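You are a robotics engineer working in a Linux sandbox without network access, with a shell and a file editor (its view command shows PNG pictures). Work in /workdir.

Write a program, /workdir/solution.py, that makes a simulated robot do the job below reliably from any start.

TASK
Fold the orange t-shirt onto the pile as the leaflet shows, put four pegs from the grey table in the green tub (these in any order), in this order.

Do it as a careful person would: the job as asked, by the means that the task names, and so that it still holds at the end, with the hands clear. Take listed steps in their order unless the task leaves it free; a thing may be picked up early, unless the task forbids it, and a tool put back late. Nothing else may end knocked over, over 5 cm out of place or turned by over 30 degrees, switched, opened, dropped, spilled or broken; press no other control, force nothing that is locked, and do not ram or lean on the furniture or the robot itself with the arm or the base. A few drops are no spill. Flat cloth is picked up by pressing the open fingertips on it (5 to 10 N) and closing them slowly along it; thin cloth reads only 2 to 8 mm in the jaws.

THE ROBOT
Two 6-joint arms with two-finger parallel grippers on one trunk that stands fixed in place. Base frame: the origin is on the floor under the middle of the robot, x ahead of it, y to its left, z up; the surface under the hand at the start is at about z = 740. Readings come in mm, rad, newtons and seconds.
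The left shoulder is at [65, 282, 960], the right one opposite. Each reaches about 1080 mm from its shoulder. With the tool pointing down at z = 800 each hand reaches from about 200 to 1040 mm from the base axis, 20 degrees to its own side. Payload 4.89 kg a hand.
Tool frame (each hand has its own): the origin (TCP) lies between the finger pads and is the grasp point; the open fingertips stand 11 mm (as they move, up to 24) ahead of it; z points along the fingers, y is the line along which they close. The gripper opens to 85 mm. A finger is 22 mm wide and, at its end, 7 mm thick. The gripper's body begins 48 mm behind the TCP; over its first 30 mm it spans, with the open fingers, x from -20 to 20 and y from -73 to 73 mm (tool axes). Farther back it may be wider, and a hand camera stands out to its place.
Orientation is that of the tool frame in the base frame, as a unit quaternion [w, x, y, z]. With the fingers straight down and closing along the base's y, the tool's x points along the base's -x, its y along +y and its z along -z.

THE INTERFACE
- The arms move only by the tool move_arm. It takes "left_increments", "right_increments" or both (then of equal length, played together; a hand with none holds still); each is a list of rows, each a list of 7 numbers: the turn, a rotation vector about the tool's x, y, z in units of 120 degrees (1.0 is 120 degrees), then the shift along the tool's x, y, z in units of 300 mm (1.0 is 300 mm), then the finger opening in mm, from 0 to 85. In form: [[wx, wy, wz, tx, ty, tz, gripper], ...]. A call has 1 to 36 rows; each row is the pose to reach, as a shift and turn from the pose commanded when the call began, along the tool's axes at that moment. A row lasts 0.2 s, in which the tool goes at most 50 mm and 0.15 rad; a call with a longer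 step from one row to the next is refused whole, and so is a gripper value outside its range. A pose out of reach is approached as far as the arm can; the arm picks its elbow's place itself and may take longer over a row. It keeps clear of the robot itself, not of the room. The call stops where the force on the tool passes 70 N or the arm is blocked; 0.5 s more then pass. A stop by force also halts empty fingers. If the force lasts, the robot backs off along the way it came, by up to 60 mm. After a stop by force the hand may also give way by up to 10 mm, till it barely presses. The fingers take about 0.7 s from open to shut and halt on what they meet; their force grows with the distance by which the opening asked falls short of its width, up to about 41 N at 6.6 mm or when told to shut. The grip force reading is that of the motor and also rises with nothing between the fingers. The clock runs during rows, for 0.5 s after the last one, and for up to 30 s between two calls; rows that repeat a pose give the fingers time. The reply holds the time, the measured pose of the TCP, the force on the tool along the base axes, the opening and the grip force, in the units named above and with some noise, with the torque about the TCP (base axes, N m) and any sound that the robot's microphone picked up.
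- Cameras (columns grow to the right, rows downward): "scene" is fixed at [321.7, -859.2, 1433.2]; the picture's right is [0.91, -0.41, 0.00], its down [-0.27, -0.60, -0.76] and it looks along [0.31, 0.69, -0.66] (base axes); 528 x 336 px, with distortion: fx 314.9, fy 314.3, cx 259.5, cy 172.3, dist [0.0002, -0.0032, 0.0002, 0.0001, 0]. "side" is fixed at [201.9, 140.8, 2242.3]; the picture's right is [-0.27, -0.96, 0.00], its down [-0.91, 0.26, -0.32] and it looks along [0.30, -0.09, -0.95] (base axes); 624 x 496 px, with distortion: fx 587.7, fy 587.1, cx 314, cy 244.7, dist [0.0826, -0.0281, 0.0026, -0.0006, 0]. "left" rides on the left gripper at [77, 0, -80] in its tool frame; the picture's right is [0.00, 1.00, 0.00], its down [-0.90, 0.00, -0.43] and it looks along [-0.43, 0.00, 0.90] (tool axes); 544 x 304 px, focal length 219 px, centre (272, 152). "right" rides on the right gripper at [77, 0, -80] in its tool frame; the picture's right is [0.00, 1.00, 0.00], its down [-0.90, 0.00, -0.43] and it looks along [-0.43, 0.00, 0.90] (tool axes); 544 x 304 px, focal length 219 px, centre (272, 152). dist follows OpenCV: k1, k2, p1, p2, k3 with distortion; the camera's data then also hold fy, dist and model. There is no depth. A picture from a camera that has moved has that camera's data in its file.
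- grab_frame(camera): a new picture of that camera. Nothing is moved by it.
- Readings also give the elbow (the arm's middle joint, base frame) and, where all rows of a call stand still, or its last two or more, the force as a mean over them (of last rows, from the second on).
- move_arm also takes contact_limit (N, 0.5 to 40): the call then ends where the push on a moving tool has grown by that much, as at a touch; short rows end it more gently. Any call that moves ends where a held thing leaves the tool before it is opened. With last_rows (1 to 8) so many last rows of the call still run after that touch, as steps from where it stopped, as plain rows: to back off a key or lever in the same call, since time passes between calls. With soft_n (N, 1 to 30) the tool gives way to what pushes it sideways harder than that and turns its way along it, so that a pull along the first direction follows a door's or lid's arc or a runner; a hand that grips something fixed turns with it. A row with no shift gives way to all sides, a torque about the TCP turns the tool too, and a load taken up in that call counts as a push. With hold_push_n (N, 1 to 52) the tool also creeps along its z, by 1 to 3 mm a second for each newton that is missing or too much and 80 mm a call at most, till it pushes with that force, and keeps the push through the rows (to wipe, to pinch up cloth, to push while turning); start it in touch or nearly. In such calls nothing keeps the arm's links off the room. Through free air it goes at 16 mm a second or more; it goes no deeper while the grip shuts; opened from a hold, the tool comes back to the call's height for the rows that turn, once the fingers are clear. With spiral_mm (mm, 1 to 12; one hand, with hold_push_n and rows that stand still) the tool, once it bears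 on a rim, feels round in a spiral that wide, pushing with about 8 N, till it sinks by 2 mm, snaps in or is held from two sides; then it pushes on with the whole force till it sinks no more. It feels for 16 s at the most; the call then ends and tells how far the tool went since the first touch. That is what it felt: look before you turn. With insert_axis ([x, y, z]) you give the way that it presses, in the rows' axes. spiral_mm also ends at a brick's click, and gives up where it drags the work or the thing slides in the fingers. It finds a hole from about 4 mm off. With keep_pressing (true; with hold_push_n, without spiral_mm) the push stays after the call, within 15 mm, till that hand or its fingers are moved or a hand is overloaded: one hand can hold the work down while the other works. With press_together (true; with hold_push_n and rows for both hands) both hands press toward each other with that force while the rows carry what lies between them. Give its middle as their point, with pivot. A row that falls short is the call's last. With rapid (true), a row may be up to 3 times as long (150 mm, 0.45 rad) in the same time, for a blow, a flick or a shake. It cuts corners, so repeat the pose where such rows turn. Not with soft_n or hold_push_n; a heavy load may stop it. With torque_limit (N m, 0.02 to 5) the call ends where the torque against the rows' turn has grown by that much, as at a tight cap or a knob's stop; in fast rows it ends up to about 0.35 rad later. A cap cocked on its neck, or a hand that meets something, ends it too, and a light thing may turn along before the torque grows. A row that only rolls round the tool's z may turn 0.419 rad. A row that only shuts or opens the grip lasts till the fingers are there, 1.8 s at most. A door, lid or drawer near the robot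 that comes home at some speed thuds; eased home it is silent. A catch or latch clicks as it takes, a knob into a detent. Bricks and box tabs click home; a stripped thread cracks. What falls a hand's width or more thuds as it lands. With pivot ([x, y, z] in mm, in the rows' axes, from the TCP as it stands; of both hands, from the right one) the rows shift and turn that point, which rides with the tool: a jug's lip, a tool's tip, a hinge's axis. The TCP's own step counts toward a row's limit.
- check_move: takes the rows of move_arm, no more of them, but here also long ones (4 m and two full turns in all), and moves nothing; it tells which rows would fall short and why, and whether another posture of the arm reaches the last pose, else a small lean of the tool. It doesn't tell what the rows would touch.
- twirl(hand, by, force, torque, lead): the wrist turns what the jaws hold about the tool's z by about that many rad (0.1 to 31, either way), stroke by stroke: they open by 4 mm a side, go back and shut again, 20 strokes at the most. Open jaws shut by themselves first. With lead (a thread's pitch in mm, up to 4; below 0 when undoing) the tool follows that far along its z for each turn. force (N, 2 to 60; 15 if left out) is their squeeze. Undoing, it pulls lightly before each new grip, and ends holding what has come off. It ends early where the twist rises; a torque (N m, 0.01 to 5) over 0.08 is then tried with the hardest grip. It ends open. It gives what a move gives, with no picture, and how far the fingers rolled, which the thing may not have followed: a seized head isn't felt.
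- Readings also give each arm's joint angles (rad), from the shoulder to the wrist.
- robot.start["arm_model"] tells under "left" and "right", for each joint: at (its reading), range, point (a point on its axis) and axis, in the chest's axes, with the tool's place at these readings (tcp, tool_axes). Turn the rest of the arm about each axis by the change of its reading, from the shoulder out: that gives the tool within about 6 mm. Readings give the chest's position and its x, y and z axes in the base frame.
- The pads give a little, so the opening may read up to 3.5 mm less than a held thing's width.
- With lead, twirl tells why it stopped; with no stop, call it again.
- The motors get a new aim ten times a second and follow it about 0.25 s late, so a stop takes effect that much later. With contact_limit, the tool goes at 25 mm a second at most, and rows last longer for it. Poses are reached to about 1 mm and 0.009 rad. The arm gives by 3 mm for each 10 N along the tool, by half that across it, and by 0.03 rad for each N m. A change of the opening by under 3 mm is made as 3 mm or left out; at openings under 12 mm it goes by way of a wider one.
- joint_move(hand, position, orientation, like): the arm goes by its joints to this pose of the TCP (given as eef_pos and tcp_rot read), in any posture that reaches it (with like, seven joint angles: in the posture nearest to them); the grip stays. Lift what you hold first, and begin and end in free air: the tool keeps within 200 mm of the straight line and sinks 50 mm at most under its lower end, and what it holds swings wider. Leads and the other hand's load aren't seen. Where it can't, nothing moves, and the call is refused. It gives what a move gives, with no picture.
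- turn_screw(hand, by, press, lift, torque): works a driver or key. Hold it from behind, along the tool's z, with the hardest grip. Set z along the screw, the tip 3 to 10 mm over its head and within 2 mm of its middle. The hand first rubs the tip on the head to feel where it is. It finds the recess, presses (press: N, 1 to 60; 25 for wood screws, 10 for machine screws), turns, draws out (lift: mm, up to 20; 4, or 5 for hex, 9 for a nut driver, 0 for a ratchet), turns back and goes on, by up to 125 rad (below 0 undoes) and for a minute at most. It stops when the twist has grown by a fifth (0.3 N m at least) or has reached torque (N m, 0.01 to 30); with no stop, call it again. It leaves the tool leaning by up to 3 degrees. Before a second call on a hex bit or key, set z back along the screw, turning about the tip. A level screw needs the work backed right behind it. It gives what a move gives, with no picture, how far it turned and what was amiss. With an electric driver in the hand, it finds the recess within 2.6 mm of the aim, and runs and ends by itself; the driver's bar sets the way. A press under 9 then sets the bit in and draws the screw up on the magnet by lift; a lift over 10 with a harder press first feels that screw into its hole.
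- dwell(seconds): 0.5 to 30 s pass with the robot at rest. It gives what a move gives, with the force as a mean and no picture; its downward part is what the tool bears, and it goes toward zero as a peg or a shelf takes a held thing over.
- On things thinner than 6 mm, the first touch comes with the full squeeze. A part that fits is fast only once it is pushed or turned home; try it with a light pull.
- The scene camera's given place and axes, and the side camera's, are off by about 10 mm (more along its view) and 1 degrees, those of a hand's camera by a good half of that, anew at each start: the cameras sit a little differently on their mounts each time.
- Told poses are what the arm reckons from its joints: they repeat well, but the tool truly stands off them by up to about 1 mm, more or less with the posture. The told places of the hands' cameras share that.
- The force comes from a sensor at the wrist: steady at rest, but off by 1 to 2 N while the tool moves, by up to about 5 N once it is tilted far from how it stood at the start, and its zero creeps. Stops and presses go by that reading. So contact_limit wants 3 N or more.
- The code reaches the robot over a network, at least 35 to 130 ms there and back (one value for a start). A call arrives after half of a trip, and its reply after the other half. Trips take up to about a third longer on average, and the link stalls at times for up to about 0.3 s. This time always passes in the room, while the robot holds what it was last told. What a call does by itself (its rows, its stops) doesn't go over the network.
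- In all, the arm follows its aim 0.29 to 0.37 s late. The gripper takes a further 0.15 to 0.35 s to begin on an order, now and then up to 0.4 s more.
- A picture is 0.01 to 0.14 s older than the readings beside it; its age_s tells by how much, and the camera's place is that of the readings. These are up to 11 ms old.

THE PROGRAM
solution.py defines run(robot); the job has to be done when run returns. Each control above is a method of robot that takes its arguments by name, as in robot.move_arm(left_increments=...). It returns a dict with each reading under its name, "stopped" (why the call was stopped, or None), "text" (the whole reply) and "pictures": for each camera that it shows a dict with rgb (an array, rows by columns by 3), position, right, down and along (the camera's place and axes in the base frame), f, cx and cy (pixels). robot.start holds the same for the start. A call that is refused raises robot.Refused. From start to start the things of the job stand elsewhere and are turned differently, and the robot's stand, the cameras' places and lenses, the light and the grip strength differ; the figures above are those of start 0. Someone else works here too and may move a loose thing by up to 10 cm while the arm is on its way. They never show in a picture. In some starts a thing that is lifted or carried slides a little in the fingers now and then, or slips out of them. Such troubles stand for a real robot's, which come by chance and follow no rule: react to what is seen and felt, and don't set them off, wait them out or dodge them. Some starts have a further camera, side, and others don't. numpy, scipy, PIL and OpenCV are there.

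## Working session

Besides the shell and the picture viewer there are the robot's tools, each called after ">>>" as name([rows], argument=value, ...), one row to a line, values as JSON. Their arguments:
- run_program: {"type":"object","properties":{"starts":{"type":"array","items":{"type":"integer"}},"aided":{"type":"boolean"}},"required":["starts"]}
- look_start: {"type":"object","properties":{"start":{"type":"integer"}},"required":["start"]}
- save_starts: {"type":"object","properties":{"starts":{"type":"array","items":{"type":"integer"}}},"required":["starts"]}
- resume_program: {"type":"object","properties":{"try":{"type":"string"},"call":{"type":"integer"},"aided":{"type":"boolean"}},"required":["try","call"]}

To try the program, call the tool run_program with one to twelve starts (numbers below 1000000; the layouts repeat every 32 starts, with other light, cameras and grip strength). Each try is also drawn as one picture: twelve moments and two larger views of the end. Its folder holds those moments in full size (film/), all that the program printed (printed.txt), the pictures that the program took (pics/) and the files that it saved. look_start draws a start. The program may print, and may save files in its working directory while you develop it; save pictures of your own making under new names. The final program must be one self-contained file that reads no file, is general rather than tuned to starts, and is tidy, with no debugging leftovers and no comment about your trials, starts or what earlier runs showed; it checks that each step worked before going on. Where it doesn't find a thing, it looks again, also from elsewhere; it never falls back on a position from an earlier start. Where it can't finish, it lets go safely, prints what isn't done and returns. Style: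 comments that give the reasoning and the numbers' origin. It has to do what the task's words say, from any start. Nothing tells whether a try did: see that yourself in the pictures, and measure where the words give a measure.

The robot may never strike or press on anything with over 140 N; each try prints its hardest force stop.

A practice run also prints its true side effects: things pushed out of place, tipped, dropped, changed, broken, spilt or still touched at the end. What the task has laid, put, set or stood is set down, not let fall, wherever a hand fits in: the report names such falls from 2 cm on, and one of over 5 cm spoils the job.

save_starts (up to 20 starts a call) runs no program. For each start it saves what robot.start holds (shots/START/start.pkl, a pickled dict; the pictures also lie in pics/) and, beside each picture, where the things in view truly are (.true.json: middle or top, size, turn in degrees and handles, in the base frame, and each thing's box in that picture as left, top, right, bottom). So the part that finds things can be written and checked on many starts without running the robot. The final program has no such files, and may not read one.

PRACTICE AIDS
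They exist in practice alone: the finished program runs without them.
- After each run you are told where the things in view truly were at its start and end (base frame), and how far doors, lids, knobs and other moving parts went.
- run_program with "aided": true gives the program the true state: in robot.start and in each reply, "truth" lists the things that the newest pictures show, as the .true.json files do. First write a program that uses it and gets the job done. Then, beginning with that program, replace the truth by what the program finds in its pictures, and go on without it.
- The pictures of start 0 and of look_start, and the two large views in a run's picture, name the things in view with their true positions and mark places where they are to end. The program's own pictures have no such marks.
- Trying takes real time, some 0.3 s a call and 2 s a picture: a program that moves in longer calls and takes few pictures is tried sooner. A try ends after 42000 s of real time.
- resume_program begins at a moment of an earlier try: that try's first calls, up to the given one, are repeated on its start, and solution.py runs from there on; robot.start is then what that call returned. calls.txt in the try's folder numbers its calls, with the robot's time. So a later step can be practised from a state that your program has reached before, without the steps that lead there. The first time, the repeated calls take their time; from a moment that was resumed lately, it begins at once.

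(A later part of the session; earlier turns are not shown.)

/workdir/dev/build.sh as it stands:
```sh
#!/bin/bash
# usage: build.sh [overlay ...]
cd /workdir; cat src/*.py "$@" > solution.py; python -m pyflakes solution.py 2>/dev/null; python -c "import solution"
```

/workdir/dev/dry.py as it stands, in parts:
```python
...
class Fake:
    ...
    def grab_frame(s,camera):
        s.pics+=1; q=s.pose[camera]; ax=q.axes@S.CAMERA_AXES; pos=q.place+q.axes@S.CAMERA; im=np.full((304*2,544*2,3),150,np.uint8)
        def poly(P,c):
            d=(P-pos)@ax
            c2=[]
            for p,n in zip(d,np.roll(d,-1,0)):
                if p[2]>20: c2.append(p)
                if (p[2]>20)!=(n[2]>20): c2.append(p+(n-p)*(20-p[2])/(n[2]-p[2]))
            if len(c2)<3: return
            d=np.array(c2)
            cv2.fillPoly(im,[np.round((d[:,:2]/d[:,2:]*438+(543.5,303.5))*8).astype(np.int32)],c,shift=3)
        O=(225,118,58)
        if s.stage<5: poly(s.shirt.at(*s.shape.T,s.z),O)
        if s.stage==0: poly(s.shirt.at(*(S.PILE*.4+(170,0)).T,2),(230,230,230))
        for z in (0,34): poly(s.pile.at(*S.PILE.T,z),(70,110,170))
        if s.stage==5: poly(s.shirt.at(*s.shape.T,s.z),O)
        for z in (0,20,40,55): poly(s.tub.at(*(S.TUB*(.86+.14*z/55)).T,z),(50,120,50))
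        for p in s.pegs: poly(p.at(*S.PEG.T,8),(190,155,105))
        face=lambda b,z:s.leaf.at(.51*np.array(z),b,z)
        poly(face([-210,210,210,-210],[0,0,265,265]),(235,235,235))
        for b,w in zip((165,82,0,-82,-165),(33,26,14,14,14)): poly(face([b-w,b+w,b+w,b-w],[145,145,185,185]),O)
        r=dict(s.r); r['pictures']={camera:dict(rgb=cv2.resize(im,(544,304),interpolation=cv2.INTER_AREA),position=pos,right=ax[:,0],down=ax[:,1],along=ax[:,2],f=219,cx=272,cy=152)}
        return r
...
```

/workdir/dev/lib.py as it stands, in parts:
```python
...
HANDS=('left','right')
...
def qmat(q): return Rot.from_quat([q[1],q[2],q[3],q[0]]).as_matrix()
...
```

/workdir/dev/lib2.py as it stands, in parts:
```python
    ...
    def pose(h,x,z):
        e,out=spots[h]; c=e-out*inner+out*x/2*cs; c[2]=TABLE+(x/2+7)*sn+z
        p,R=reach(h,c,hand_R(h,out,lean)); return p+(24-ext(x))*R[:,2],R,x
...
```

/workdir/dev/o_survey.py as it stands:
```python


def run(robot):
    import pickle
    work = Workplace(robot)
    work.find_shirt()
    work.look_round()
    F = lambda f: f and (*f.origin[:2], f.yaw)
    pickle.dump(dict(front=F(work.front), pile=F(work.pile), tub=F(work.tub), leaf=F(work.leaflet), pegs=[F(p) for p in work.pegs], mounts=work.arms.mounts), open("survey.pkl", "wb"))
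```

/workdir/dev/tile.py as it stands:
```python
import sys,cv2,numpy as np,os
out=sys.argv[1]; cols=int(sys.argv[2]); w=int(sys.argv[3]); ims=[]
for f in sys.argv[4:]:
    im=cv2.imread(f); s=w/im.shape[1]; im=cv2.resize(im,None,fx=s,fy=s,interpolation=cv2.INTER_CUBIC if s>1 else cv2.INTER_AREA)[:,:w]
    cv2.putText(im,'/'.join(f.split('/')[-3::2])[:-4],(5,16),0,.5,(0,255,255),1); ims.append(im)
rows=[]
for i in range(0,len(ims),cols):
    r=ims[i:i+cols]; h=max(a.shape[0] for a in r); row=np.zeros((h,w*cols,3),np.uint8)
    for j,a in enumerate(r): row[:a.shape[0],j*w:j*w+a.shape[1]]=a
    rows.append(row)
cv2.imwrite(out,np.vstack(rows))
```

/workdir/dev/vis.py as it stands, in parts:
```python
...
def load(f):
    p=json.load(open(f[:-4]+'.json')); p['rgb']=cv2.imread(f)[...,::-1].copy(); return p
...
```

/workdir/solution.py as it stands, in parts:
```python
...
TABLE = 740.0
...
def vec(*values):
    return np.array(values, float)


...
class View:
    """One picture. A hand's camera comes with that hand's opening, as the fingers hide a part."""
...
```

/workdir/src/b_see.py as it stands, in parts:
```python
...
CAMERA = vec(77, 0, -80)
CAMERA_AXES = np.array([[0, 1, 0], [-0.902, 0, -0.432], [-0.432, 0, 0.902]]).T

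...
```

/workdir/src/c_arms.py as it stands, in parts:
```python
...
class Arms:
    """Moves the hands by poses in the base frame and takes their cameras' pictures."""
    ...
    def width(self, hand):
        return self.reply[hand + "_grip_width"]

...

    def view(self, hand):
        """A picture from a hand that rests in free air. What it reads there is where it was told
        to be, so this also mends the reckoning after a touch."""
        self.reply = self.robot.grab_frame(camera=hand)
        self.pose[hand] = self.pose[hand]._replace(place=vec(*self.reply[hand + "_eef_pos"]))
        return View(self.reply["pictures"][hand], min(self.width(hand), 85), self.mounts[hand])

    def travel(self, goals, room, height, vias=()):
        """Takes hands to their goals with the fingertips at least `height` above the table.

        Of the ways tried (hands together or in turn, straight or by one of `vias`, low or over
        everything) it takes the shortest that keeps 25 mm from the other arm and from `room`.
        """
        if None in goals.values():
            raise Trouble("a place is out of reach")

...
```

>>> run_program(starts=[6,11,25,28,24,8,12,27,18,26,0,10])

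```text
start 6: the program crashed; ended at 3 s after 2 calls; force stops 0; side effects: none; picture: runs/010_start6/film.png
truly, at the start (base frame, mm): orange t-shirt middle [464.0, -46.0, 742.0], its own corners (two of the hem, then the upper outer ends) [[225.0, 110.0, 742.0], [240.0, -223.0, 742.0], [590.0, -293.0, 743.0], [567.0, 211.0, 743.0]], the middle of its top edge [667.0, -37.0, 742.0], 100% lying open; peg middle [654.0, 418.0, 748.0], turned 80.0 degrees; green tub top [398.0, 266.0, 743.0], turned -28.0 degrees; peg middle [937.0, -401.0, 748.0], turned -169.0 degrees; peg middle [938.0, 291.0, 748.0], turned -10.0 degrees; peg middle [795.0, -419.0, 748.0], turned -122.0 degrees; folded t-shirt middle [418.0, -466.0, 771.0], turned -82.0 degrees; folded t-shirt middle [420.0, -469.0, 750.0], turned -84.0 degrees; green tub middle [398.0, 266.0, 767.0], turned -28.0 degrees; leaflet middle [809.0, -69.0, 873.0], turned -89.0 degrees
truly, at the end (base frame, mm): orange t-shirt middle [464.0, -46.0, 742.0], its own corners (two of the hem, then the upper outer ends) [[225.0, 110.0, 742.0], [240.0, -223.0, 742.0], [590.0, -293.0, 743.0], [567.0, 211.0, 743.0]], the middle of its top edge [667.0, -37.0, 742.0], 100% lying open; peg middle [654.0, 418.0, 748.0], turned 80.0 degrees; green tub top [398.0, 266.0, 743.0], turned -28.0 degrees; peg middle [937.0, -401.0, 748.0], turned -169.0 degrees; peg middle [938.0, 291.0, 748.0], turned -10.0 degrees; peg middle [795.0, -419.0, 748.0], turned -122.0 degrees; green tub middle [398.0, 266.0, 767.0], turned -28.0 degrees; folded t-shirt middle [418.0, -466.0, 771.0], turned -82.0 degrees; folded t-shirt middle [420.0, -469.0, 750.0], turned -84.0 degrees
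Traceback (most recent call last):
  File "solution.py", line 1100, in run
    work.find_shirt()
    ~~~~~~~~~~~~~~~^^
  File "solution.py", line 565, in find_shirt
    views = self.look(Frame(middle, 0), (-90, 200, 480, 0))
  File "solution.py", line 555, in look
    views += [self.arms.view(hand) for hand in hands]
              ~~~~~~~~~~~~~~^^^^^^
  File "solution.py", line 469, in view
    self.pose[hand] = self.pose[hand]._replace(place=vec(*self.reply[hand + "_eef_pos"]))
                                                          ~~~~~~~~~~^^^^^^^^^^^^^^^^^^^
KeyError: 'left_eef_pos'

start 11: the program crashed; ended at 3 s after 2 calls; force stops 0; side effects: none; picture: runs/010_start11/film.png
truly, at the start (base frame, mm): orange t-shirt middle [471.0, -229.0, 742.0], its own corners (two of the hem, then the upper outer ends) [[231.0, -75.0, 742.0], [249.0, -408.0, 742.0], [600.0, -474.0, 743.0], [571.0, 30.0, 743.0]], the middle of its top edge [674.0, -217.0, 742.0], 100% lying open; peg middle [885.0, 85.0, 748.0], turned -156.0 degrees; green tub top [447.0, 183.0, 743.0], turned 159.0 degrees; peg middle [314.0, 230.0, 748.0], turned 101.0 degrees; peg middle [761.0, -797.0, 748.0], turned -109.0 degrees; peg middle [642.0, -804.0, 748.0], turned 70.0 degrees; folded t-shirt middle [376.0, -688.0, 771.0], turned -102.0 degrees; green tub middle [447.0, 183.0, 767.0], turned 159.0 degrees; leaflet middle [831.0, -287.0, 873.0], turned -81.0 degrees; folded t-shirt middle [372.0, -700.0, 750.0], turned -104.0 degrees
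truly, at the end (base frame, mm): orange t-shirt middle [471.0, -229.0, 742.0], its own corners (two of the hem, then the upper outer ends) [[231.0, -75.0, 742.0], [249.0, -408.0, 742.0], [600.0, -474.0, 743.0], [571.0, 30.0, 743.0]], the middle of its top edge [674.0, -217.0, 742.0], 100% lying open; peg middle [885.0, 85.0, 748.0], turned -156.0 degrees; green tub top [447.0, 183.0, 743.0], turned 159.0 degrees; peg middle [314.0, 230.0, 748.0], turned 101.0 degrees; peg middle [761.0, -797.0, 748.0], turned -109.0 degrees; peg middle [642.0, -804.0, 748.0], turned 70.0 degrees; green tub middle [447.0, 183.0, 767.0], turned 159.0 degrees; folded t-shirt middle [376.0, -688.0, 771.0], turned -102.0 degrees
Traceback (most recent call last):
  File "solution.py", line 1100, in run
    work.find_shirt()
    ~~~~~~~~~~~~~~~^^
  File "solution.py", line 565, in find_shirt
    views = self.look(Frame(middle, 0), (-90, 200, 480, 0))
  File "solution.py", line 555, in look
    views += [self.arms.view(hand) for hand in hands]
              ~~~~~~~~~~~~~~^^^^^^
  File "solution.py", line 469, in view
    self.pose[hand] = self.pose[hand]._replace(place=vec(*self.reply[hand + "_eef_pos"]))
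                                                          ~~~~~~~~~~^^^^^^^^^^^^^^^^^^^
KeyError: 'left_eef_pos'

start 25: the program crashed; ended at 3 s after 2 calls; force stops 0; side effects: none; picture: runs/010_start25/film.png
truly, at the start (base frame, mm): orange t-shirt middle [519.0, 101.0, 742.0], its own corners (two of the hem, then the upper outer ends) [[287.0, 267.0, 742.0], [288.0, -66.0, 742.0], [635.0, -151.0, 743.0], [633.0, 354.0, 743.0]], the middle of its top edge [722.0, 102.0, 742.0], 100% lying open; peg middle [780.0, -234.0, 748.0], turned 121.0 degrees; green tub top [413.0, 579.0, 743.0], turned -139.0 degrees; peg middle [631.0, 466.0, 748.0], turned -34.0 degrees; peg middle [888.0, 523.0, 748.0], turned 144.0 degrees; peg middle [565.0, -552.0, 748.0], turned -5.0 degrees; green tub middle [413.0, 579.0, 767.0], turned -139.0 degrees; folded t-shirt middle [479.0, -364.0, 771.0], turned -78.0 degrees; folded t-shirt middle [482.0, -366.0, 750.0], turned -81.0 degrees; leaflet middle [888.0, 109.0, 873.0], turned -77.0 degrees
truly, at the end (base frame, mm): orange t-shirt middle [519.0, 101.0, 742.0], its own corners (two of the hem, then the upper outer ends) [[287.0, 267.0, 742.0], [288.0, -66.0, 742.0], [635.0, -151.0, 743.0], [633.0, 354.0, 743.0]], the middle of its top edge [722.0, 102.0, 742.0], 100% lying open; peg middle [780.0, -234.0, 748.0], turned 121.0 degrees; green tub top [413.0, 579.0, 743.0], turned -139.0 degrees; peg middle [631.0, 466.0, 748.0], turned -34.0 degrees; peg middle [888.0, 523.0, 748.0], turned 144.0 degrees; peg middle [565.0, -552.0, 748.0], turned -5.0 degrees; folded t-shirt middle [479.0, -364.0, 771.0], turned -78.0 degrees
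Traceback (most recent call last):
  File "solution.py", line 1100, in run
    work.find_shirt()
    ~~~~~~~~~~~~~~~^^
  File "solution.py", line 565, in find_shirt
    views = self.look(Frame(middle, 0), (-90, 200, 480, 0))
  File "solution.py", line 555, in look
    views += [self.arms.view(hand) for hand in hands]
              ~~~~~~~~~~~~~~^^^^^^
  File "solution.py", line 469, in view
    self.pose[hand] = self.pose[hand]._replace(place=vec(*self.reply[hand + "_eef_pos"]))
                                                          ~~~~~~~~~~^^^^^^^^^^^^^^^^^^^
KeyError: 'left_eef_pos'

start 28: the program crashed; ended at 4 s after 2 calls; force stops 0; side effects: none; picture: runs/010_start28/film.png
truly, at the start (base frame, mm): orange t-shirt middle [621.0, 70.0, 742.0], its own corners (two of the hem, then the upper outer ends) [[381.0, 224.0, 742.0], [399.0, -108.0, 742.0], [749.0, -176.0, 743.0], [723.0, 328.0, 743.0]], the middle of its top edge [824.0, 81.0, 742.0], 100% lying open; peg middle [441.0, 591.0, 748.0], turned -167.0 degrees; green tub top [593.0, 451.0, 743.0], turned 29.0 degrees; peg middle [741.0, -225.0, 748.0], turned -17.0 degrees; peg middle [398.0, 447.0, 748.0], turned -79.0 degrees; peg middle [867.0, -196.0, 748.0], turned -59.0 degrees; green tub middle [593.0, 451.0, 767.0], turned 29.0 degrees; folded t-shirt middle [521.0, -309.0, 771.0], turned -98.0 degrees; folded t-shirt middle [518.0, -323.0, 750.0], turned -101.0 degrees; leaflet middle [997.0, 171.0, 873.0], turned -86.0 degrees
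truly, at the end (base frame, mm): orange t-shirt middle [621.0, 70.0, 742.0], its own corners (two of the hem, then the upper outer ends) [[381.0, 224.0, 742.0], [399.0, -108.0, 742.0], [749.0, -176.0, 743.0], [723.0, 328.0, 743.0]], the middle of its top edge [824.0, 81.0, 742.0], 100% lying open; peg middle [441.0, 591.0, 748.0], turned -167.0 degrees; green tub top [593.0, 451.0, 743.0], turned 29.0 degrees; peg middle [741.0, -225.0, 748.0], turned -17.0 degrees; peg middle [398.0, 447.0, 748.0], turned -79.0 degrees; peg middle [867.0, -196.0, 748.0], turned -59.0 degrees; folded t-shirt middle [521.0, -309.0, 771.0], turned -98.0 degrees; green tub middle [593.0, 451.0, 767.0], turned 29.0 degrees; folded t-shirt middle [518.0, -323.0, 750.0], turned -101.0 degrees
Traceback (most recent call last):
  File "solution.py", line 1100, in run
    work.find_shirt()
    ~~~~~~~~~~~~~~~^^
  File "solution.py", line 565, in find_shirt
    views = self.look(Frame(middle, 0), (-90, 200, 480, 0))
  File "solution.py", line 555, in look
    views += [self.arms.view(hand) for hand in hands]
              ~~~~~~~~~~~~~~^^^^^^
  File "solution.py", line 469, in view
    self.pose[hand] = self.pose[hand]._replace(place=vec(*self.reply[hand + "_eef_pos"]))
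                                                          ~~~~~~~~~~^^^^^^^^^^^^^^^^^^^
KeyError: 'left_eef_pos'

start 24: the program crashed; ended at 4 s after 2 calls; force stops 0; side effects: none; picture: runs/010_start24/film.png
truly, at the start (base frame, mm): orange t-shirt middle [711.0, 131.0, 742.0], its own corners (two of the hem, then the upper outer ends) [[484.0, 303.0, 742.0], [476.0, -30.0, 742.0], [820.0, -124.0, 743.0], [832.0, 380.0, 743.0]], the middle of its top edge [914.0, 126.0, 742.0], 100% lying open; peg middle [953.0, -351.0, 748.0], turned 45.0 degrees; green tub top [688.0, 474.0, 743.0], turned 52.0 degrees; peg middle [897.0, 520.0, 748.0], turned -39.0 degrees; peg middle [1072.0, -309.0, 748.0], turned -143.0 degrees; peg middle [848.0, 648.0, 748.0], turned -62.0 degrees; green tub middle [688.0, 474.0, 767.0], turned 52.0 degrees
truly, at the end (base frame, mm): orange t-shirt middle [711.0, 131.0, 742.0], its own corners (two of the hem, then the upper outer ends) [[484.0, 303.0, 742.0], [476.0, -30.0, 742.0], [820.0, -124.0, 743.0], [832.0, 380.0, 743.0]], the middle of its top edge [914.0, 126.0, 742.0], 100% lying open; peg middle [953.0, -351.0, 748.0], turned 45.0 degrees; green tub top [688.0, 474.0, 743.0], turned 52.0 degrees; peg middle [897.0, 520.0, 748.0], turned -39.0 degrees; peg middle [1072.0, -309.0, 748.0], turned -143.0 degrees; peg middle [848.0, 648.0, 748.0], turned -62.0 degrees; green tub middle [688.0, 474.0, 767.0], turned 52.0 degrees; folded t-shirt middle [646.0, -243.0, 771.0], turned -96.0 degrees; folded t-shirt middle [643.0, -257.0, 750.0], turned -99.0 degrees
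Traceback (most recent call last):
  File "solution.py", line 1100, in run
    work.find_shirt()
    ~~~~~~~~~~~~~~~^^
  File "solution.py", line 565, in find_shirt
    views = self.look(Frame(middle, 0), (-90, 200, 480, 0))
  File "solution.py", line 555, in look
    views += [self.arms.view(hand) for hand in hands]
              ~~~~~~~~~~~~~~^^^^^^
  File "solution.py", line 469, in view
    self.pose[hand] = self.pose[hand]._replace(place=vec(*self.reply[hand + "_eef_pos"]))
                                                          ~~~~~~~~~~^^^^^^^^^^^^^^^^^^^
KeyError: 'left_eef_pos'

start 8: the program crashed; ended at 3 s after 2 calls; force stops 0; side effects: none; picture: runs/010_start8/film.png
truly, at the start (base frame, mm): orange t-shirt middle [604.0, -5.0, 742.0], its own corners (two of the hem, then the upper outer ends) [[364.0, 150.0, 742.0], [381.0, -183.0, 742.0], [731.0, -251.0, 743.0], [706.0, 253.0, 743.0]], the middle of its top edge [807.0, 5.0, 742.0], 100% lying open; peg middle [932.0, -349.0, 748.0], turned -156.0 degrees; green tub top [497.0, 339.0, 743.0], turned -161.0 degrees; peg middle [1030.0, 251.0, 748.0], turned -153.0 degrees; peg middle [833.0, -508.0, 748.0], turned -121.0 degrees; peg middle [806.0, 350.0, 748.0], turned -86.0 degrees; green tub middle [497.0, 339.0, 767.0], turned -161.0 degrees; folded t-shirt middle [536.0, -444.0, 771.0], turned -98.0 degrees; folded t-shirt middle [533.0, -458.0, 750.0], turned -101.0 degrees
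truly, at the end (base frame, mm): orange t-shirt middle [604.0, -5.0, 742.0], its own corners (two of the hem, then the upper outer ends) [[364.0, 150.0, 742.0], [381.0, -183.0, 742.0], [731.0, -251.0, 743.0], [706.0, 253.0, 743.0]], the middle of its top edge [807.0, 5.0, 742.0], 100% lying open; peg middle [932.0, -349.0, 748.0], turned -156.0 degrees; green tub top [497.0, 339.0, 743.0], turned -161.0 degrees; peg middle [1030.0, 251.0, 748.0], turned -153.0 degrees; peg middle [833.0, -508.0, 748.0], turned -121.0 degrees; peg middle [806.0, 350.0, 748.0], turned -86.0 degrees; green tub middle [497.0, 339.0, 767.0], turned -161.0 degrees
Traceback (most recent call last):
  File "solution.py", line 1100, in run
    work.find_shirt()
    ~~~~~~~~~~~~~~~^^
  File "solution.py", line 565, in find_shirt
    views = self.look(Frame(middle, 0), (-90, 200, 480, 0))
  File "solution.py", line 555, in look
    views += [self.arms.view(hand) for hand in hands]
              ~~~~~~~~~~~~~~^^^^^^
  File "solution.py", line 469, in view
    self.pose[hand] = self.pose[hand]._replace(place=vec(*self.reply[hand + "_eef_pos"]))
                                                          ~~~~~~~~~~^^^^^^^^^^^^^^^^^^^
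KeyError: 'left_eef_pos'

start 12: the program crashed; ended at 3 s after 2 calls; force stops 0; side effects: none; picture: runs/010_start12/film.png
truly, at the start (base frame, mm): orange t-shirt middle [621.0, 20.0, 742.0], its own corners (two of the hem, then the upper outer ends) [[381.0, 174.0, 742.0], [399.0, -158.0, 742.0], [749.0, -226.0, 743.0], [723.0, 278.0, 743.0]], the middle of its top edge [824.0, 31.0, 742.0], 100% lying open; peg middle [867.0, -420.0, 748.0], turned 16.0 degrees; green tub top [806.0, 389.0, 743.0], turned 145.0 degrees; peg middle [781.0, -269.0, 748.0], turned 174.0 degrees; peg middle [925.0, 100.0, 748.0], turned -99.0 degrees; peg middle [588.0, 579.0, 748.0], turned -131.0 degrees; folded t-shirt middle [553.0, -353.0, 771.0], turned -87.0 degrees; green tub middle [806.0, 389.0, 767.0], turned 145.0 degrees; folded t-shirt middle [555.0, -359.0, 750.0], turned -89.0 degrees
truly, at the end (base frame, mm): orange t-shirt middle [621.0, 20.0, 742.0], its own corners (two of the hem, then the upper outer ends) [[381.0, 174.0, 742.0], [399.0, -158.0, 742.0], [749.0, -226.0, 743.0], [723.0, 278.0, 743.0]], the middle of its top edge [824.0, 31.0, 742.0], 100% lying open; peg middle [867.0, -420.0, 748.0], turned 16.0 degrees; green tub top [806.0, 389.0, 743.0], turned 145.0 degrees; peg middle [781.0, -269.0, 748.0], turned 174.0 degrees; peg middle [925.0, 100.0, 748.0], turned -99.0 degrees; peg middle [588.0, 579.0, 748.0], turned -131.0 degrees; folded t-shirt middle [553.0, -353.0, 771.0], turned -87.0 degrees; folded t-shirt middle [555.0, -359.0, 750.0], turned -89.0 degrees; green tub middle [806.0, 389.0, 767.0], turned 145.0 degrees
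Traceback (most recent call last):
  File "solution.py", line 1100, in run
    work.find_shirt()
    ~~~~~~~~~~~~~~~^^
  File "solution.py", line 565, in find_shirt
    views = self.look(Frame(middle, 0), (-90, 200, 480, 0))
  File "solution.py", line 555, in look
    views += [self.arms.view(hand) for hand in hands]
              ~~~~~~~~~~~~~~^^^^^^
  File "solution.py", line 469, in view
    self.pose[hand] = self.pose[hand]._replace(place=vec(*self.reply[hand + "_eef_pos"]))
                                                          ~~~~~~~~~~^^^^^^^^^^^^^^^^^^^
KeyError: 'left_eef_pos'

start 27: the program crashed; ended at 2 s after 2 calls; force stops 0; side effects: none; picture: runs/010_start27/film.png
truly, at the start (base frame, mm): orange t-shirt middle [622.0, 47.0, 742.0], its own corners (two of the hem, then the upper outer ends) [[382.0, 201.0, 742.0], [400.0, -132.0, 742.0], [748.0, -197.0, 742.0], [723.0, 305.0, 743.0]], the middle of its top edge [825.0, 58.0, 742.0], 100% lying open; peg middle [808.0, -446.0, 748.0], turned 41.0 degrees; green tub top [548.0, 533.0, 743.0], turned -124.0 degrees; peg middle [570.0, -537.0, 748.0], turned 50.0 degrees; peg middle [889.0, 422.0, 748.0], turned 99.0 degrees; peg middle [919.0, 226.0, 748.0], turned -98.0 degrees; folded t-shirt middle [517.0, -350.0, 771.0], turned -77.0 degrees; folded t-shirt middle [520.0, -352.0, 750.0], turned -80.0 degrees; green tub middle [548.0, 533.0, 767.0], turned -124.0 degrees
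truly, at the end (base frame, mm): orange t-shirt middle [622.0, 47.0, 742.0], its own corners (two of the hem, then the upper outer ends) [[382.0, 201.0, 742.0], [400.0, -132.0, 742.0], [748.0, -197.0, 742.0], [723.0, 305.0, 743.0]], the middle of its top edge [825.0, 58.0, 742.0], 100% lying open; peg middle [808.0, -446.0, 748.0], turned 41.0 degrees; green tub top [548.0, 533.0, 743.0], turned -124.0 degrees; peg middle [570.0, -537.0, 748.0], turned 50.0 degrees; peg middle [889.0, 422.0, 748.0], turned 99.0 degrees; peg middle [919.0, 226.0, 748.0], turned -98.0 degrees; folded t-shirt middle [517.0, -350.0, 771.0], turned -77.0 degrees; folded t-shirt middle [520.0, -352.0, 750.0], turned -80.0 degrees
Traceback (most recent call last):
  File "solution.py", line 1100, in run
    work.find_shirt()
    ~~~~~~~~~~~~~~~^^
  File "solution.py", line 565, in find_shirt
    views = self.look(Frame(middle, 0), (-90, 200, 480, 0))
  File "solution.py", line 555, in look
    views += [self.arms.view(hand) for hand in hands]
              ~~~~~~~~~~~~~~^^^^^^
  File "solution.py", line 469, in view
    self.pose[hand] = self.pose[hand]._replace(place=vec(*self.reply[hand + "_eef_pos"]))
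                                                          ~~~~~~~~~~^^^^^^^^^^^^^^^^^^^
KeyError: 'left_eef_pos'

start 18: the program crashed; ended at 3 s after 2 calls; force stops 0; side effects: none; picture: runs/010_start18/film.png
truly, at the start (base frame, mm): orange t-shirt middle [671.0, 20.0, 742.0], its own corners (two of the hem, then the upper outer ends) [[431.0, 174.0, 742.0], [449.0, -158.0, 742.0], [799.0, -226.0, 743.0], [773.0, 278.0, 743.0]], the middle of its top edge [874.0, 31.0, 742.0], 100% lying open; peg middle [701.0, 590.0, 748.0], turned 31.0 degrees; green tub top [560.0, 406.0, 743.0], turned -77.0 degrees; peg middle [886.0, -582.0, 748.0], turned 19.0 degrees; peg middle [849.0, 297.0, 748.0], turned -139.0 degrees; peg middle [1110.0, -372.0, 748.0], turned 51.0 degrees; green tub middle [560.0, 406.0, 767.0], turned -77.0 degrees; folded t-shirt middle [678.0, -406.0, 771.0], turned -74.0 degrees; folded t-shirt middle [680.0, -409.0, 750.0], turned -77.0 degrees
truly, at the end (base frame, mm): orange t-shirt middle [671.0, 20.0, 742.0], its own corners (two of the hem, then the upper outer ends) [[431.0, 174.0, 742.0], [449.0, -158.0, 742.0], [799.0, -226.0, 743.0], [773.0, 278.0, 743.0]], the middle of its top edge [874.0, 31.0, 742.0], 100% lying open; peg middle [701.0, 590.0, 748.0], turned 31.0 degrees; green tub top [560.0, 406.0, 743.0], turned -77.0 degrees; peg middle [886.0, -582.0, 748.0], turned 19.0 degrees; peg middle [849.0, 297.0, 748.0], turned -139.0 degrees; peg middle [1110.0, -372.0, 748.0], turned 51.0 degrees; green tub middle [560.0, 406.0, 767.0], turned -77.0 degrees; folded t-shirt middle [678.0, -406.0, 771.0], turned -74.0 degrees; folded t-shirt middle [680.0, -409.0, 750.0], turned -77.0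 degrees
Traceback (most recent call last):
  File "solution.py", line 1100, in run
    work.find_shirt()
    ~~~~~~~~~~~~~~~^^
  File "solution.py", line 565, in find_shirt
    views = self.look(Frame(middle, 0), (-90, 200, 480, 0))
  File "solution.py", line 555, in look
    views += [self.arms.view(hand) for hand in hands]
              ~~~~~~~~~~~~~~^^^^^^
  File "solution.py", line 469, in view
    self.pose[hand] = self.pose[hand]._replace(place=vec(*self.reply[hand + "_eef_pos"]))
                                                          ~~~~~~~~~~^^^^^^^^^^^^^^^^^^^
KeyError: 'left_eef_pos'

start 26: the program crashed; ended at 3 s after 2 calls; force stops 0; side effects: none; picture: runs/010_start26/film.png
truly, at the start (base frame, mm): orange t-shirt middle [656.0, -31.0, 742.0], its own corners (two of the hem, then the upper outer ends) [[422.0, 131.0, 742.0], [428.0, -201.0, 742.0], [775.0, -281.0, 743.0], [766.0, 223.0, 743.0]], the middle of its top edge [859.0, -28.0, 742.0], 100% lying open; peg middle [523.0, 408.0, 748.0], turned 104.0 degrees; green tub top [864.0, 349.0, 743.0], turned -171.0 degrees; peg middle [916.0, -358.0, 748.0], turned -105.0 degrees; peg middle [593.0, 227.0, 748.0], turned -179.0 degrees; peg middle [981.0, -570.0, 748.0], turned 175.0 degrees; folded t-shirt middle [690.0, -465.0, 771.0], turned -106.0 degrees; folded t-shirt middle [686.0, -472.0, 750.0], turned -109.0 degrees; green tub middle [864.0, 349.0, 767.0], turned -171.0 degrees
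truly, at the end (base frame, mm): orange t-shirt middle [656.0, -31.0, 742.0], its own corners (two of the hem, then the upper outer ends) [[422.0, 131.0, 742.0], [428.0, -201.0, 742.0], [775.0, -281.0, 743.0], [766.0, 223.0, 743.0]], the middle of its top edge [859.0, -28.0, 742.0], 100% lying open; peg middle [523.0, 408.0, 748.0], turned 104.0 degrees; green tub top [864.0, 349.0, 743.0], turned -171.0 degrees; peg middle [916.0, -358.0, 748.0], turned -105.0 degrees; peg middle [593.0, 227.0, 748.0], turned -179.0 degrees; peg middle [981.0, -570.0, 748.0], turned 175.0 degrees; folded t-shirt middle [690.0, -465.0, 771.0], turned -106.0 degrees; folded t-shirt middle [686.0, -472.0, 750.0], turned -109.0 degrees
Traceback (most recent call last):
  File "solution.py", line 1100, in run
    work.find_shirt()
    ~~~~~~~~~~~~~~~^^
  File "solution.py", line 565, in find_shirt
    views = self.look(Frame(middle, 0), (-90, 200, 480, 0))
  File "solution.py", line 555, in look
    views += [self.arms.view(hand) for hand in hands]
              ~~~~~~~~~~~~~~^^^^^^
  File "solution.py", line 469, in view
    self.pose[hand] = self.pose[hand]._replace(place=vec(*self.reply[hand + "_eef_pos"]))
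                                                          ~~~~~~~~~~^^^^^^^^^^^^^^^^^^^
KeyError: 'left_eef_pos'

start 0: the program crashed; ended at 3 s after 2 calls; force stops 0; side effects: none; picture: runs/010_start0/film.png
truly, at the start (base frame, mm): orange t-shirt middle [646.0, -35.0, 742.0], its own corners (two of the hem, then the upper outer ends) [[408.0, 121.0, 742.0], [423.0, -211.0, 742.0], [771.0, -281.0, 744.0], [750.0, 218.0, 750.0]], the middle of its top edge [848.0, -26.0, 742.0], 100% lying open; peg middle [995.0, -328.0, 748.0], turned 30.0 degrees; green tub top [535.0, 443.0, 743.0], turned 143.0 degrees; peg middle [914.0, 477.0, 748.0], turned -174.0 degrees; peg middle [780.0, 233.0, 748.0], turned -106.0 degrees; peg middle [372.0, -478.0, 748.0], turned 87.0 degrees; green tub middle [535.0, 443.0, 767.0], turned 143.0 degrees; folded t-shirt middle [559.0, -394.0, 771.0], turned -73.0 degrees; folded t-shirt middle [562.0, -398.0, 750.0], turned -75.0 degrees
truly, at the end (base frame, mm): orange t-shirt middle [646.0, -35.0, 742.0], its own corners (two of the hem, then the upper outer ends) [[408.0, 121.0, 742.0], [423.0, -211.0, 742.0], [771.0, -281.0, 744.0], [750.0, 218.0, 750.0]], the middle of its top edge [848.0, -26.0, 742.0], 100% lying open; peg middle [995.0, -328.0, 748.0], turned 30.0 degrees; green tub top [535.0, 443.0, 743.0], turned 143.0 degrees; peg middle [914.0, 477.0, 748.0], turned -174.0 degrees; peg middle [780.0, 233.0, 748.0], turned -106.0 degrees; peg middle [372.0, -478.0, 748.0], turned 87.0 degrees; folded t-shirt middle [559.0, -394.0, 771.0], turned -73.0 degrees; folded t-shirt middle [562.0, -398.0, 750.0], turned -75.0 degrees
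Traceback (most recent call last):
  File "solution.py", line 1100, in run
    work.find_shirt()
    ~~~~~~~~~~~~~~~^^
  File "solution.py", line 565, in find_shirt
    views = self.look(Frame(middle, 0), (-90, 200, 480, 0))
  File "solution.py", line 555, in look
    views += [self.arms.view(hand) for hand in hands]
              ~~~~~~~~~~~~~~^^^^^^
  File "solution.py", line 469, in view
    self.pose[hand] = self.pose[hand]._replace(place=vec(*self.reply[hand + "_eef_pos"]))
                                                          ~~~~~~~~~~^^^^^^^^^^^^^^^^^^^
KeyError: 'left_eef_pos'

start 10: the program crashed; ended at 3 s after 2 calls; force stops 0; side effects: none; picture: runs/010_start10/film.png
truly, at the start (base frame, mm): orange t-shirt middle [671.0, -30.0, 742.0], its own corners (two of the hem, then the upper outer ends) [[431.0, 124.0, 742.0], [449.0, -208.0, 742.0], [799.0, -276.0, 743.0], [773.0, 228.0, 743.0]], the middle of its top edge [874.0, -19.0, 742.0], 100% lying open; peg middle [964.0, -315.0, 748.0], turned -115.0 degrees; green tub top [563.0, 263.0, 743.0], turned -76.0 degrees; peg middle [1008.0, -525.0, 748.0], turned -19.0 degrees; peg middle [636.0, 533.0, 748.0], turned 83.0 degrees; peg middle [915.0, 406.0, 748.0], turned 169.0 degrees; green tub middle [563.0, 263.0, 767.0], turned -76.0 degrees; folded t-shirt middle [585.0, -415.0, 771.0], turned -100.0 degrees; folded t-shirt middle [582.0, -428.0, 750.0], turned -102.0 degrees
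truly, at the end (base frame, mm): orange t-shirt middle [671.0, -30.0, 742.0], its own corners (two of the hem, then the upper outer ends) [[431.0, 124.0, 742.0], [449.0, -208.0, 742.0], [799.0, -276.0, 743.0], [773.0, 228.0, 743.0]], the middle of its top edge [874.0, -19.0, 742.0], 100% lying open; peg middle [964.0, -315.0, 748.0], turned -115.0 degrees; green tub top [563.0, 263.0, 743.0], turned -76.0 degrees; peg middle [1008.0, -525.0, 748.0], turned -19.0 degrees; peg middle [636.0, 533.0, 748.0], turned 83.0 degrees; peg middle [915.0, 406.0, 748.0], turned 169.0 degrees; green tub middle [563.0, 263.0, 767.0], turned -76.0 degrees; folded t-shirt middle [585.0, -415.0, 771.0], turned -100.0 degrees; folded t-shirt middle [582.0, -428.0, 750.0], turned -102.0 degrees
Traceback (most recent call last):
  File "solution.py", line 1100, in run
    work.find_shirt()
    ~~~~~~~~~~~~~~~^^
  File "solution.py", line 565, in find_shirt
    views = self.look(Frame(middle, 0), (-90, 200, 480, 0))
  File "solution.py", line 555, in look
    views += [self.arms.view(hand) for hand in hands]
              ~~~~~~~~~~~~~~^^^^^^
  File "solution.py", line 469, in view
    self.pose[hand] = self.pose[hand]._replace(place=vec(*self.reply[hand + "_eef_pos"]))
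                                                          ~~~~~~~~~~^^^^^^^^^^^^^^^^^^^
KeyError: 'left_eef_pos'
```

```bash
cd /workdir; python - <<'E'
import sys,pickle; sys.path[:0]=['.','dev']
from solution import *
import lib
D=[]
for i in range(32):
    s=pickle.load(open(f'shots/{i}/start.pkl','rb'))
    for h in HANDS:
        v=View(s['pictures'][h],85); D.append([*(v.tcp-s[h+'_eef_pos']),np.degrees(Rotation.from_matrix(v.tool_axes.T@lib.qmat(s[h+'_tcp_rot'])).magnitude()),s['pictures'][h]['f']])
D=np.array(D); print(D.min(0).round(2),D.max(0).round(2)); print(s['pictures']['left']['down'],s['pictures']['left']['along'])
E
```

```text
[-1.760e+00 -1.400e+00 -6.400e-01  3.000e-02  2.189e+02] [  1.51   1.89   0.39   0.26 218.9 ]
[ 0.9031 -0.0014  0.4294] [ 0.4294 -0.0033 -0.9031]
```

```bash
cd /workdir; python - <<'E'
import re
p='src/c_arms.py'; s=open(p).read()
old=s[s.index('    def view(self, hand):'):s.index('    def travel(self, goals')]
new='''    def view(self, hand):
        """A picture from a hand that rests in free air. What it read there is where it was told
        to be, so this also mends the reckoning after a touch."""
        self.pose[hand] = self.pose[hand]._replace(place=vec(*self.reply[hand + "_eef_pos"]))
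        picture = self.robot.grab_frame(camera=hand)["pictures"][hand]
        return View(picture, min(self.width(hand), 85), self.mounts[hand])

'''
open(p,'w').write(s.replace(old,new))
p='src/b_see.py'; s=open(p).read()
s=s.replace("[-0.902, 0, -0.432], [-0.432, 0, 0.902]","[-0.903, 0, -0.43], [-0.43, 0, 0.903]")
open(p,'w').write(s)
s=open('dev/dry.py').read()
s=s.replace("r=dict(s.r); r['pictures']","r={}; r['pictures']")
open('dev/dry.py','w').write(s)
E
cat > dev/o_log.py <<'E'


import traceback as _tb, time as _time
_LOG = []
def _where():
    n = [f.name for f in _tb.extract_stack() if f.filename.endswith("solution.py")]
    return ".".join(x for x in n if x not in ("run", "go", "fold_shirt", "clear_pegs", "_where", "_go", "_note", "_run", "_view"))
def _note(*a):
    with open("log.txt", "a") as f: print(*a, file=f)
_go0 = Arms.go
_N = [0, _time.time()]
def _go(self, ways, speed=240, **o):
    try:
        _go0(self, ways, speed, **o)
    finally:
        r = self.reply
        _note(f"{r['t']:.1f} {_time.time()-_N[1]:.0f}s", _where(), *[f"{h[0]} tip{np.round(self.pose[h].tip - vec(0,0,TABLE)).astype(int)} err{np.round(vec(*r[h+'_eef_pos'])-ways[h][-1].place,1) if ways[h][-1] else None} w{r[h+'_grip_width']} f{np.round(r[h+'_contact_force']).astype(int)}" for h in ways], r.get("stopped") or "",
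              [l for l in r.get("text", "").split("\n") if l and not l.startswith(("t:", "left_", "right_", "chest"))] or "")
Arms.go = _go
_view0 = Arms.view
def _view(self, hand):
    v = _view0(self, hand); _N[0] += 1; _note("   pic", _N[0], hand, _where()); return v
Arms.view = _view
E
dev/build.sh dev/o_log.py dev/o_survey.py
```

```text
(no output)
```

>>> run_program(starts=[11])

```text
start 11: the program ran to its end; ended at 25 s after 24 calls; force stops 0; side effects: none; picture: runs/011_start11/film.png
truly, at the start (base frame, mm): orange t-shirt middle [471.0, -229.0, 742.0], its own corners (two of the hem, then the upper outer ends) [[231.0, -75.0, 742.0], [249.0, -408.0, 742.0], [600.0, -474.0, 743.0], [571.0, 30.0, 743.0]], the middle of its top edge [674.0, -217.0, 742.0], 100% lying open; peg middle [885.0, 85.0, 748.0], turned -156.0 degrees; green tub top [447.0, 183.0, 743.0], turned 159.0 degrees; peg middle [314.0, 230.0, 748.0], turned 101.0 degrees; peg middle [761.0, -797.0, 748.0], turned -109.0 degrees; peg middle [642.0, -804.0, 748.0], turned 70.0 degrees; folded t-shirt middle [376.0, -688.0, 771.0], turned -102.0 degrees; green tub middle [447.0, 183.0, 767.0], turned 159.0 degrees; leaflet middle [831.0, -287.0, 873.0], turned -81.0 degrees; folded t-shirt middle [372.0, -700.0, 750.0], turned -104.0 degrees
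truly, at the end (base frame, mm): orange t-shirt middle [471.0, -229.0, 742.0], its own corners (two of the hem, then the upper outer ends) [[231.0, -75.0, 742.0], [249.0, -408.0, 742.0], [600.0, -474.0, 743.0], [571.0, 30.0, 743.0]], the middle of its top edge [674.0, -217.0, 742.0], 100% lying open; peg middle [885.0, 85.0, 748.0], turned -156.0 degrees; green tub top [447.0, 183.0, 743.0], turned 159.0 degrees; peg middle [314.0, 230.0, 748.0], turned 101.0 degrees; peg middle [761.0, -797.0, 748.0], turned -109.0 degrees; peg middle [642.0, -804.0, 748.0], turned 70.0 degrees; leaflet middle [831.0, -287.0, 873.0], turned -81.0 degrees
```

```bash
cd /workdir; ls runs/011_start11; cut -c1-200 runs/011_start11/log.txt | grep -v pic; python -c "
import pickle,numpy as np; d=pickle.load(open('runs/011_start11/survey.pkl','rb'))
for k in d:
    if k!='mounts': print(k,np.round(d[k],1).tolist() if d[k] else None)"; ls runs/011_start11/pics/*.png | tail -8 | xargs python dev/tile.py /tmp/a.png 2 544
```

```text
calls.txt
film
film.png
log.txt
pics
printed.txt
solution.py
survey.pkl
2.4 6s find_shirt.look.travel.travel l tip[435 -36 375] err[-0.3 -0.2  0.5] w85.3 f[-1 -1  0] r tip[ 435 -436  375] err[ 0.5 -0.1  0.2] w85.3 f[2 0 0]  ["left joints allow a turn about the tool's z of
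4.8 13s find_shirt.look.travel.travel l tip[422 -30 375] err[-0.1  0.1 -0.5] w85.3 f[-1  0  0] r tip[ 435 -430  375] err[0.6 0.1 0.2] w85.3 f[ 1  0 -1]  ["left joints allow a turn about the tool's z o
8.9 25s find_shirt.look.travel.travel l tip[436 -46 235] err[0.3 0.2 0.2] w85.3 f[0 0 1] r tip[ 448 -413  235] err[-0.6  0.5 -0.2] w85.3 f[0 0 0]  ["left joints allow a turn about the tool's z of: [2.
11.7 33s find_shirt.look.travel.travel l tip[ 308 -104  155] err[-0.2  0.  -0.2] w85.3 f[0 0 1] r tip[ 317 -364  155] err[-0.5 -0.7  0.2] w85.3 f[1 0 0]  ["left joints allow a turn about the tool's z 
15.2 43s look_round.look.travel.travel l tip[355 187 365] err[-0.3 -0.5  0.2] w85.3 f[-1 -1  1] r tip[ 398 -652  365] err[ 0.7 -0.1 -0.2] w85.3 f[ 1  0 -1]  ["left joints allow a turn about the tool's
18.0 53s look_round.look.travel.travel l tip[565 197 365] err[ 0.3  0.5 -0.2] w85.3 f[-1 -1  0] r tip[ 607 -642  365] err[-0.   0.8 -0.3] w85.3 f[ 0  0 -1]  ["left joints allow a turn about the tool's
20.9 63s look_round.look.travel.travel l tip[774 208 365] err[ 0.2 -0.1  0.1] w85.3 f[-1  0  0] r tip[ 817 -631  365] err[ 0.3 -0.   0.2] w85.3 f[1 0 0]  ["left joints allow a turn about the tool's z 
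24.3 75s look_round.look.travel.travel l tip[689 -77 365] err[ 0.2  0.1 -0.1] w85.3 f[ 0 -1  0] r tip[ 703 -356  365] err[-0.5 -0.6 -0.2] w85.3 f[0 0 0]  ["left joints allow a turn about the tool's z 
front [240.1, -239.8, 2.9]
pile [375.7, -685.2, -11.0]
tub [448.1, 185.2, 158.8]
leaf [749.6, -296.4, 7.2]
pegs [[317.3, 229.0, 100.8], [761.3, -791.4, -109.8], [641.1, -801.9, -110.4], [886.3, 86.0, 23.9], [191.1, -215.0, 95.4]]
```

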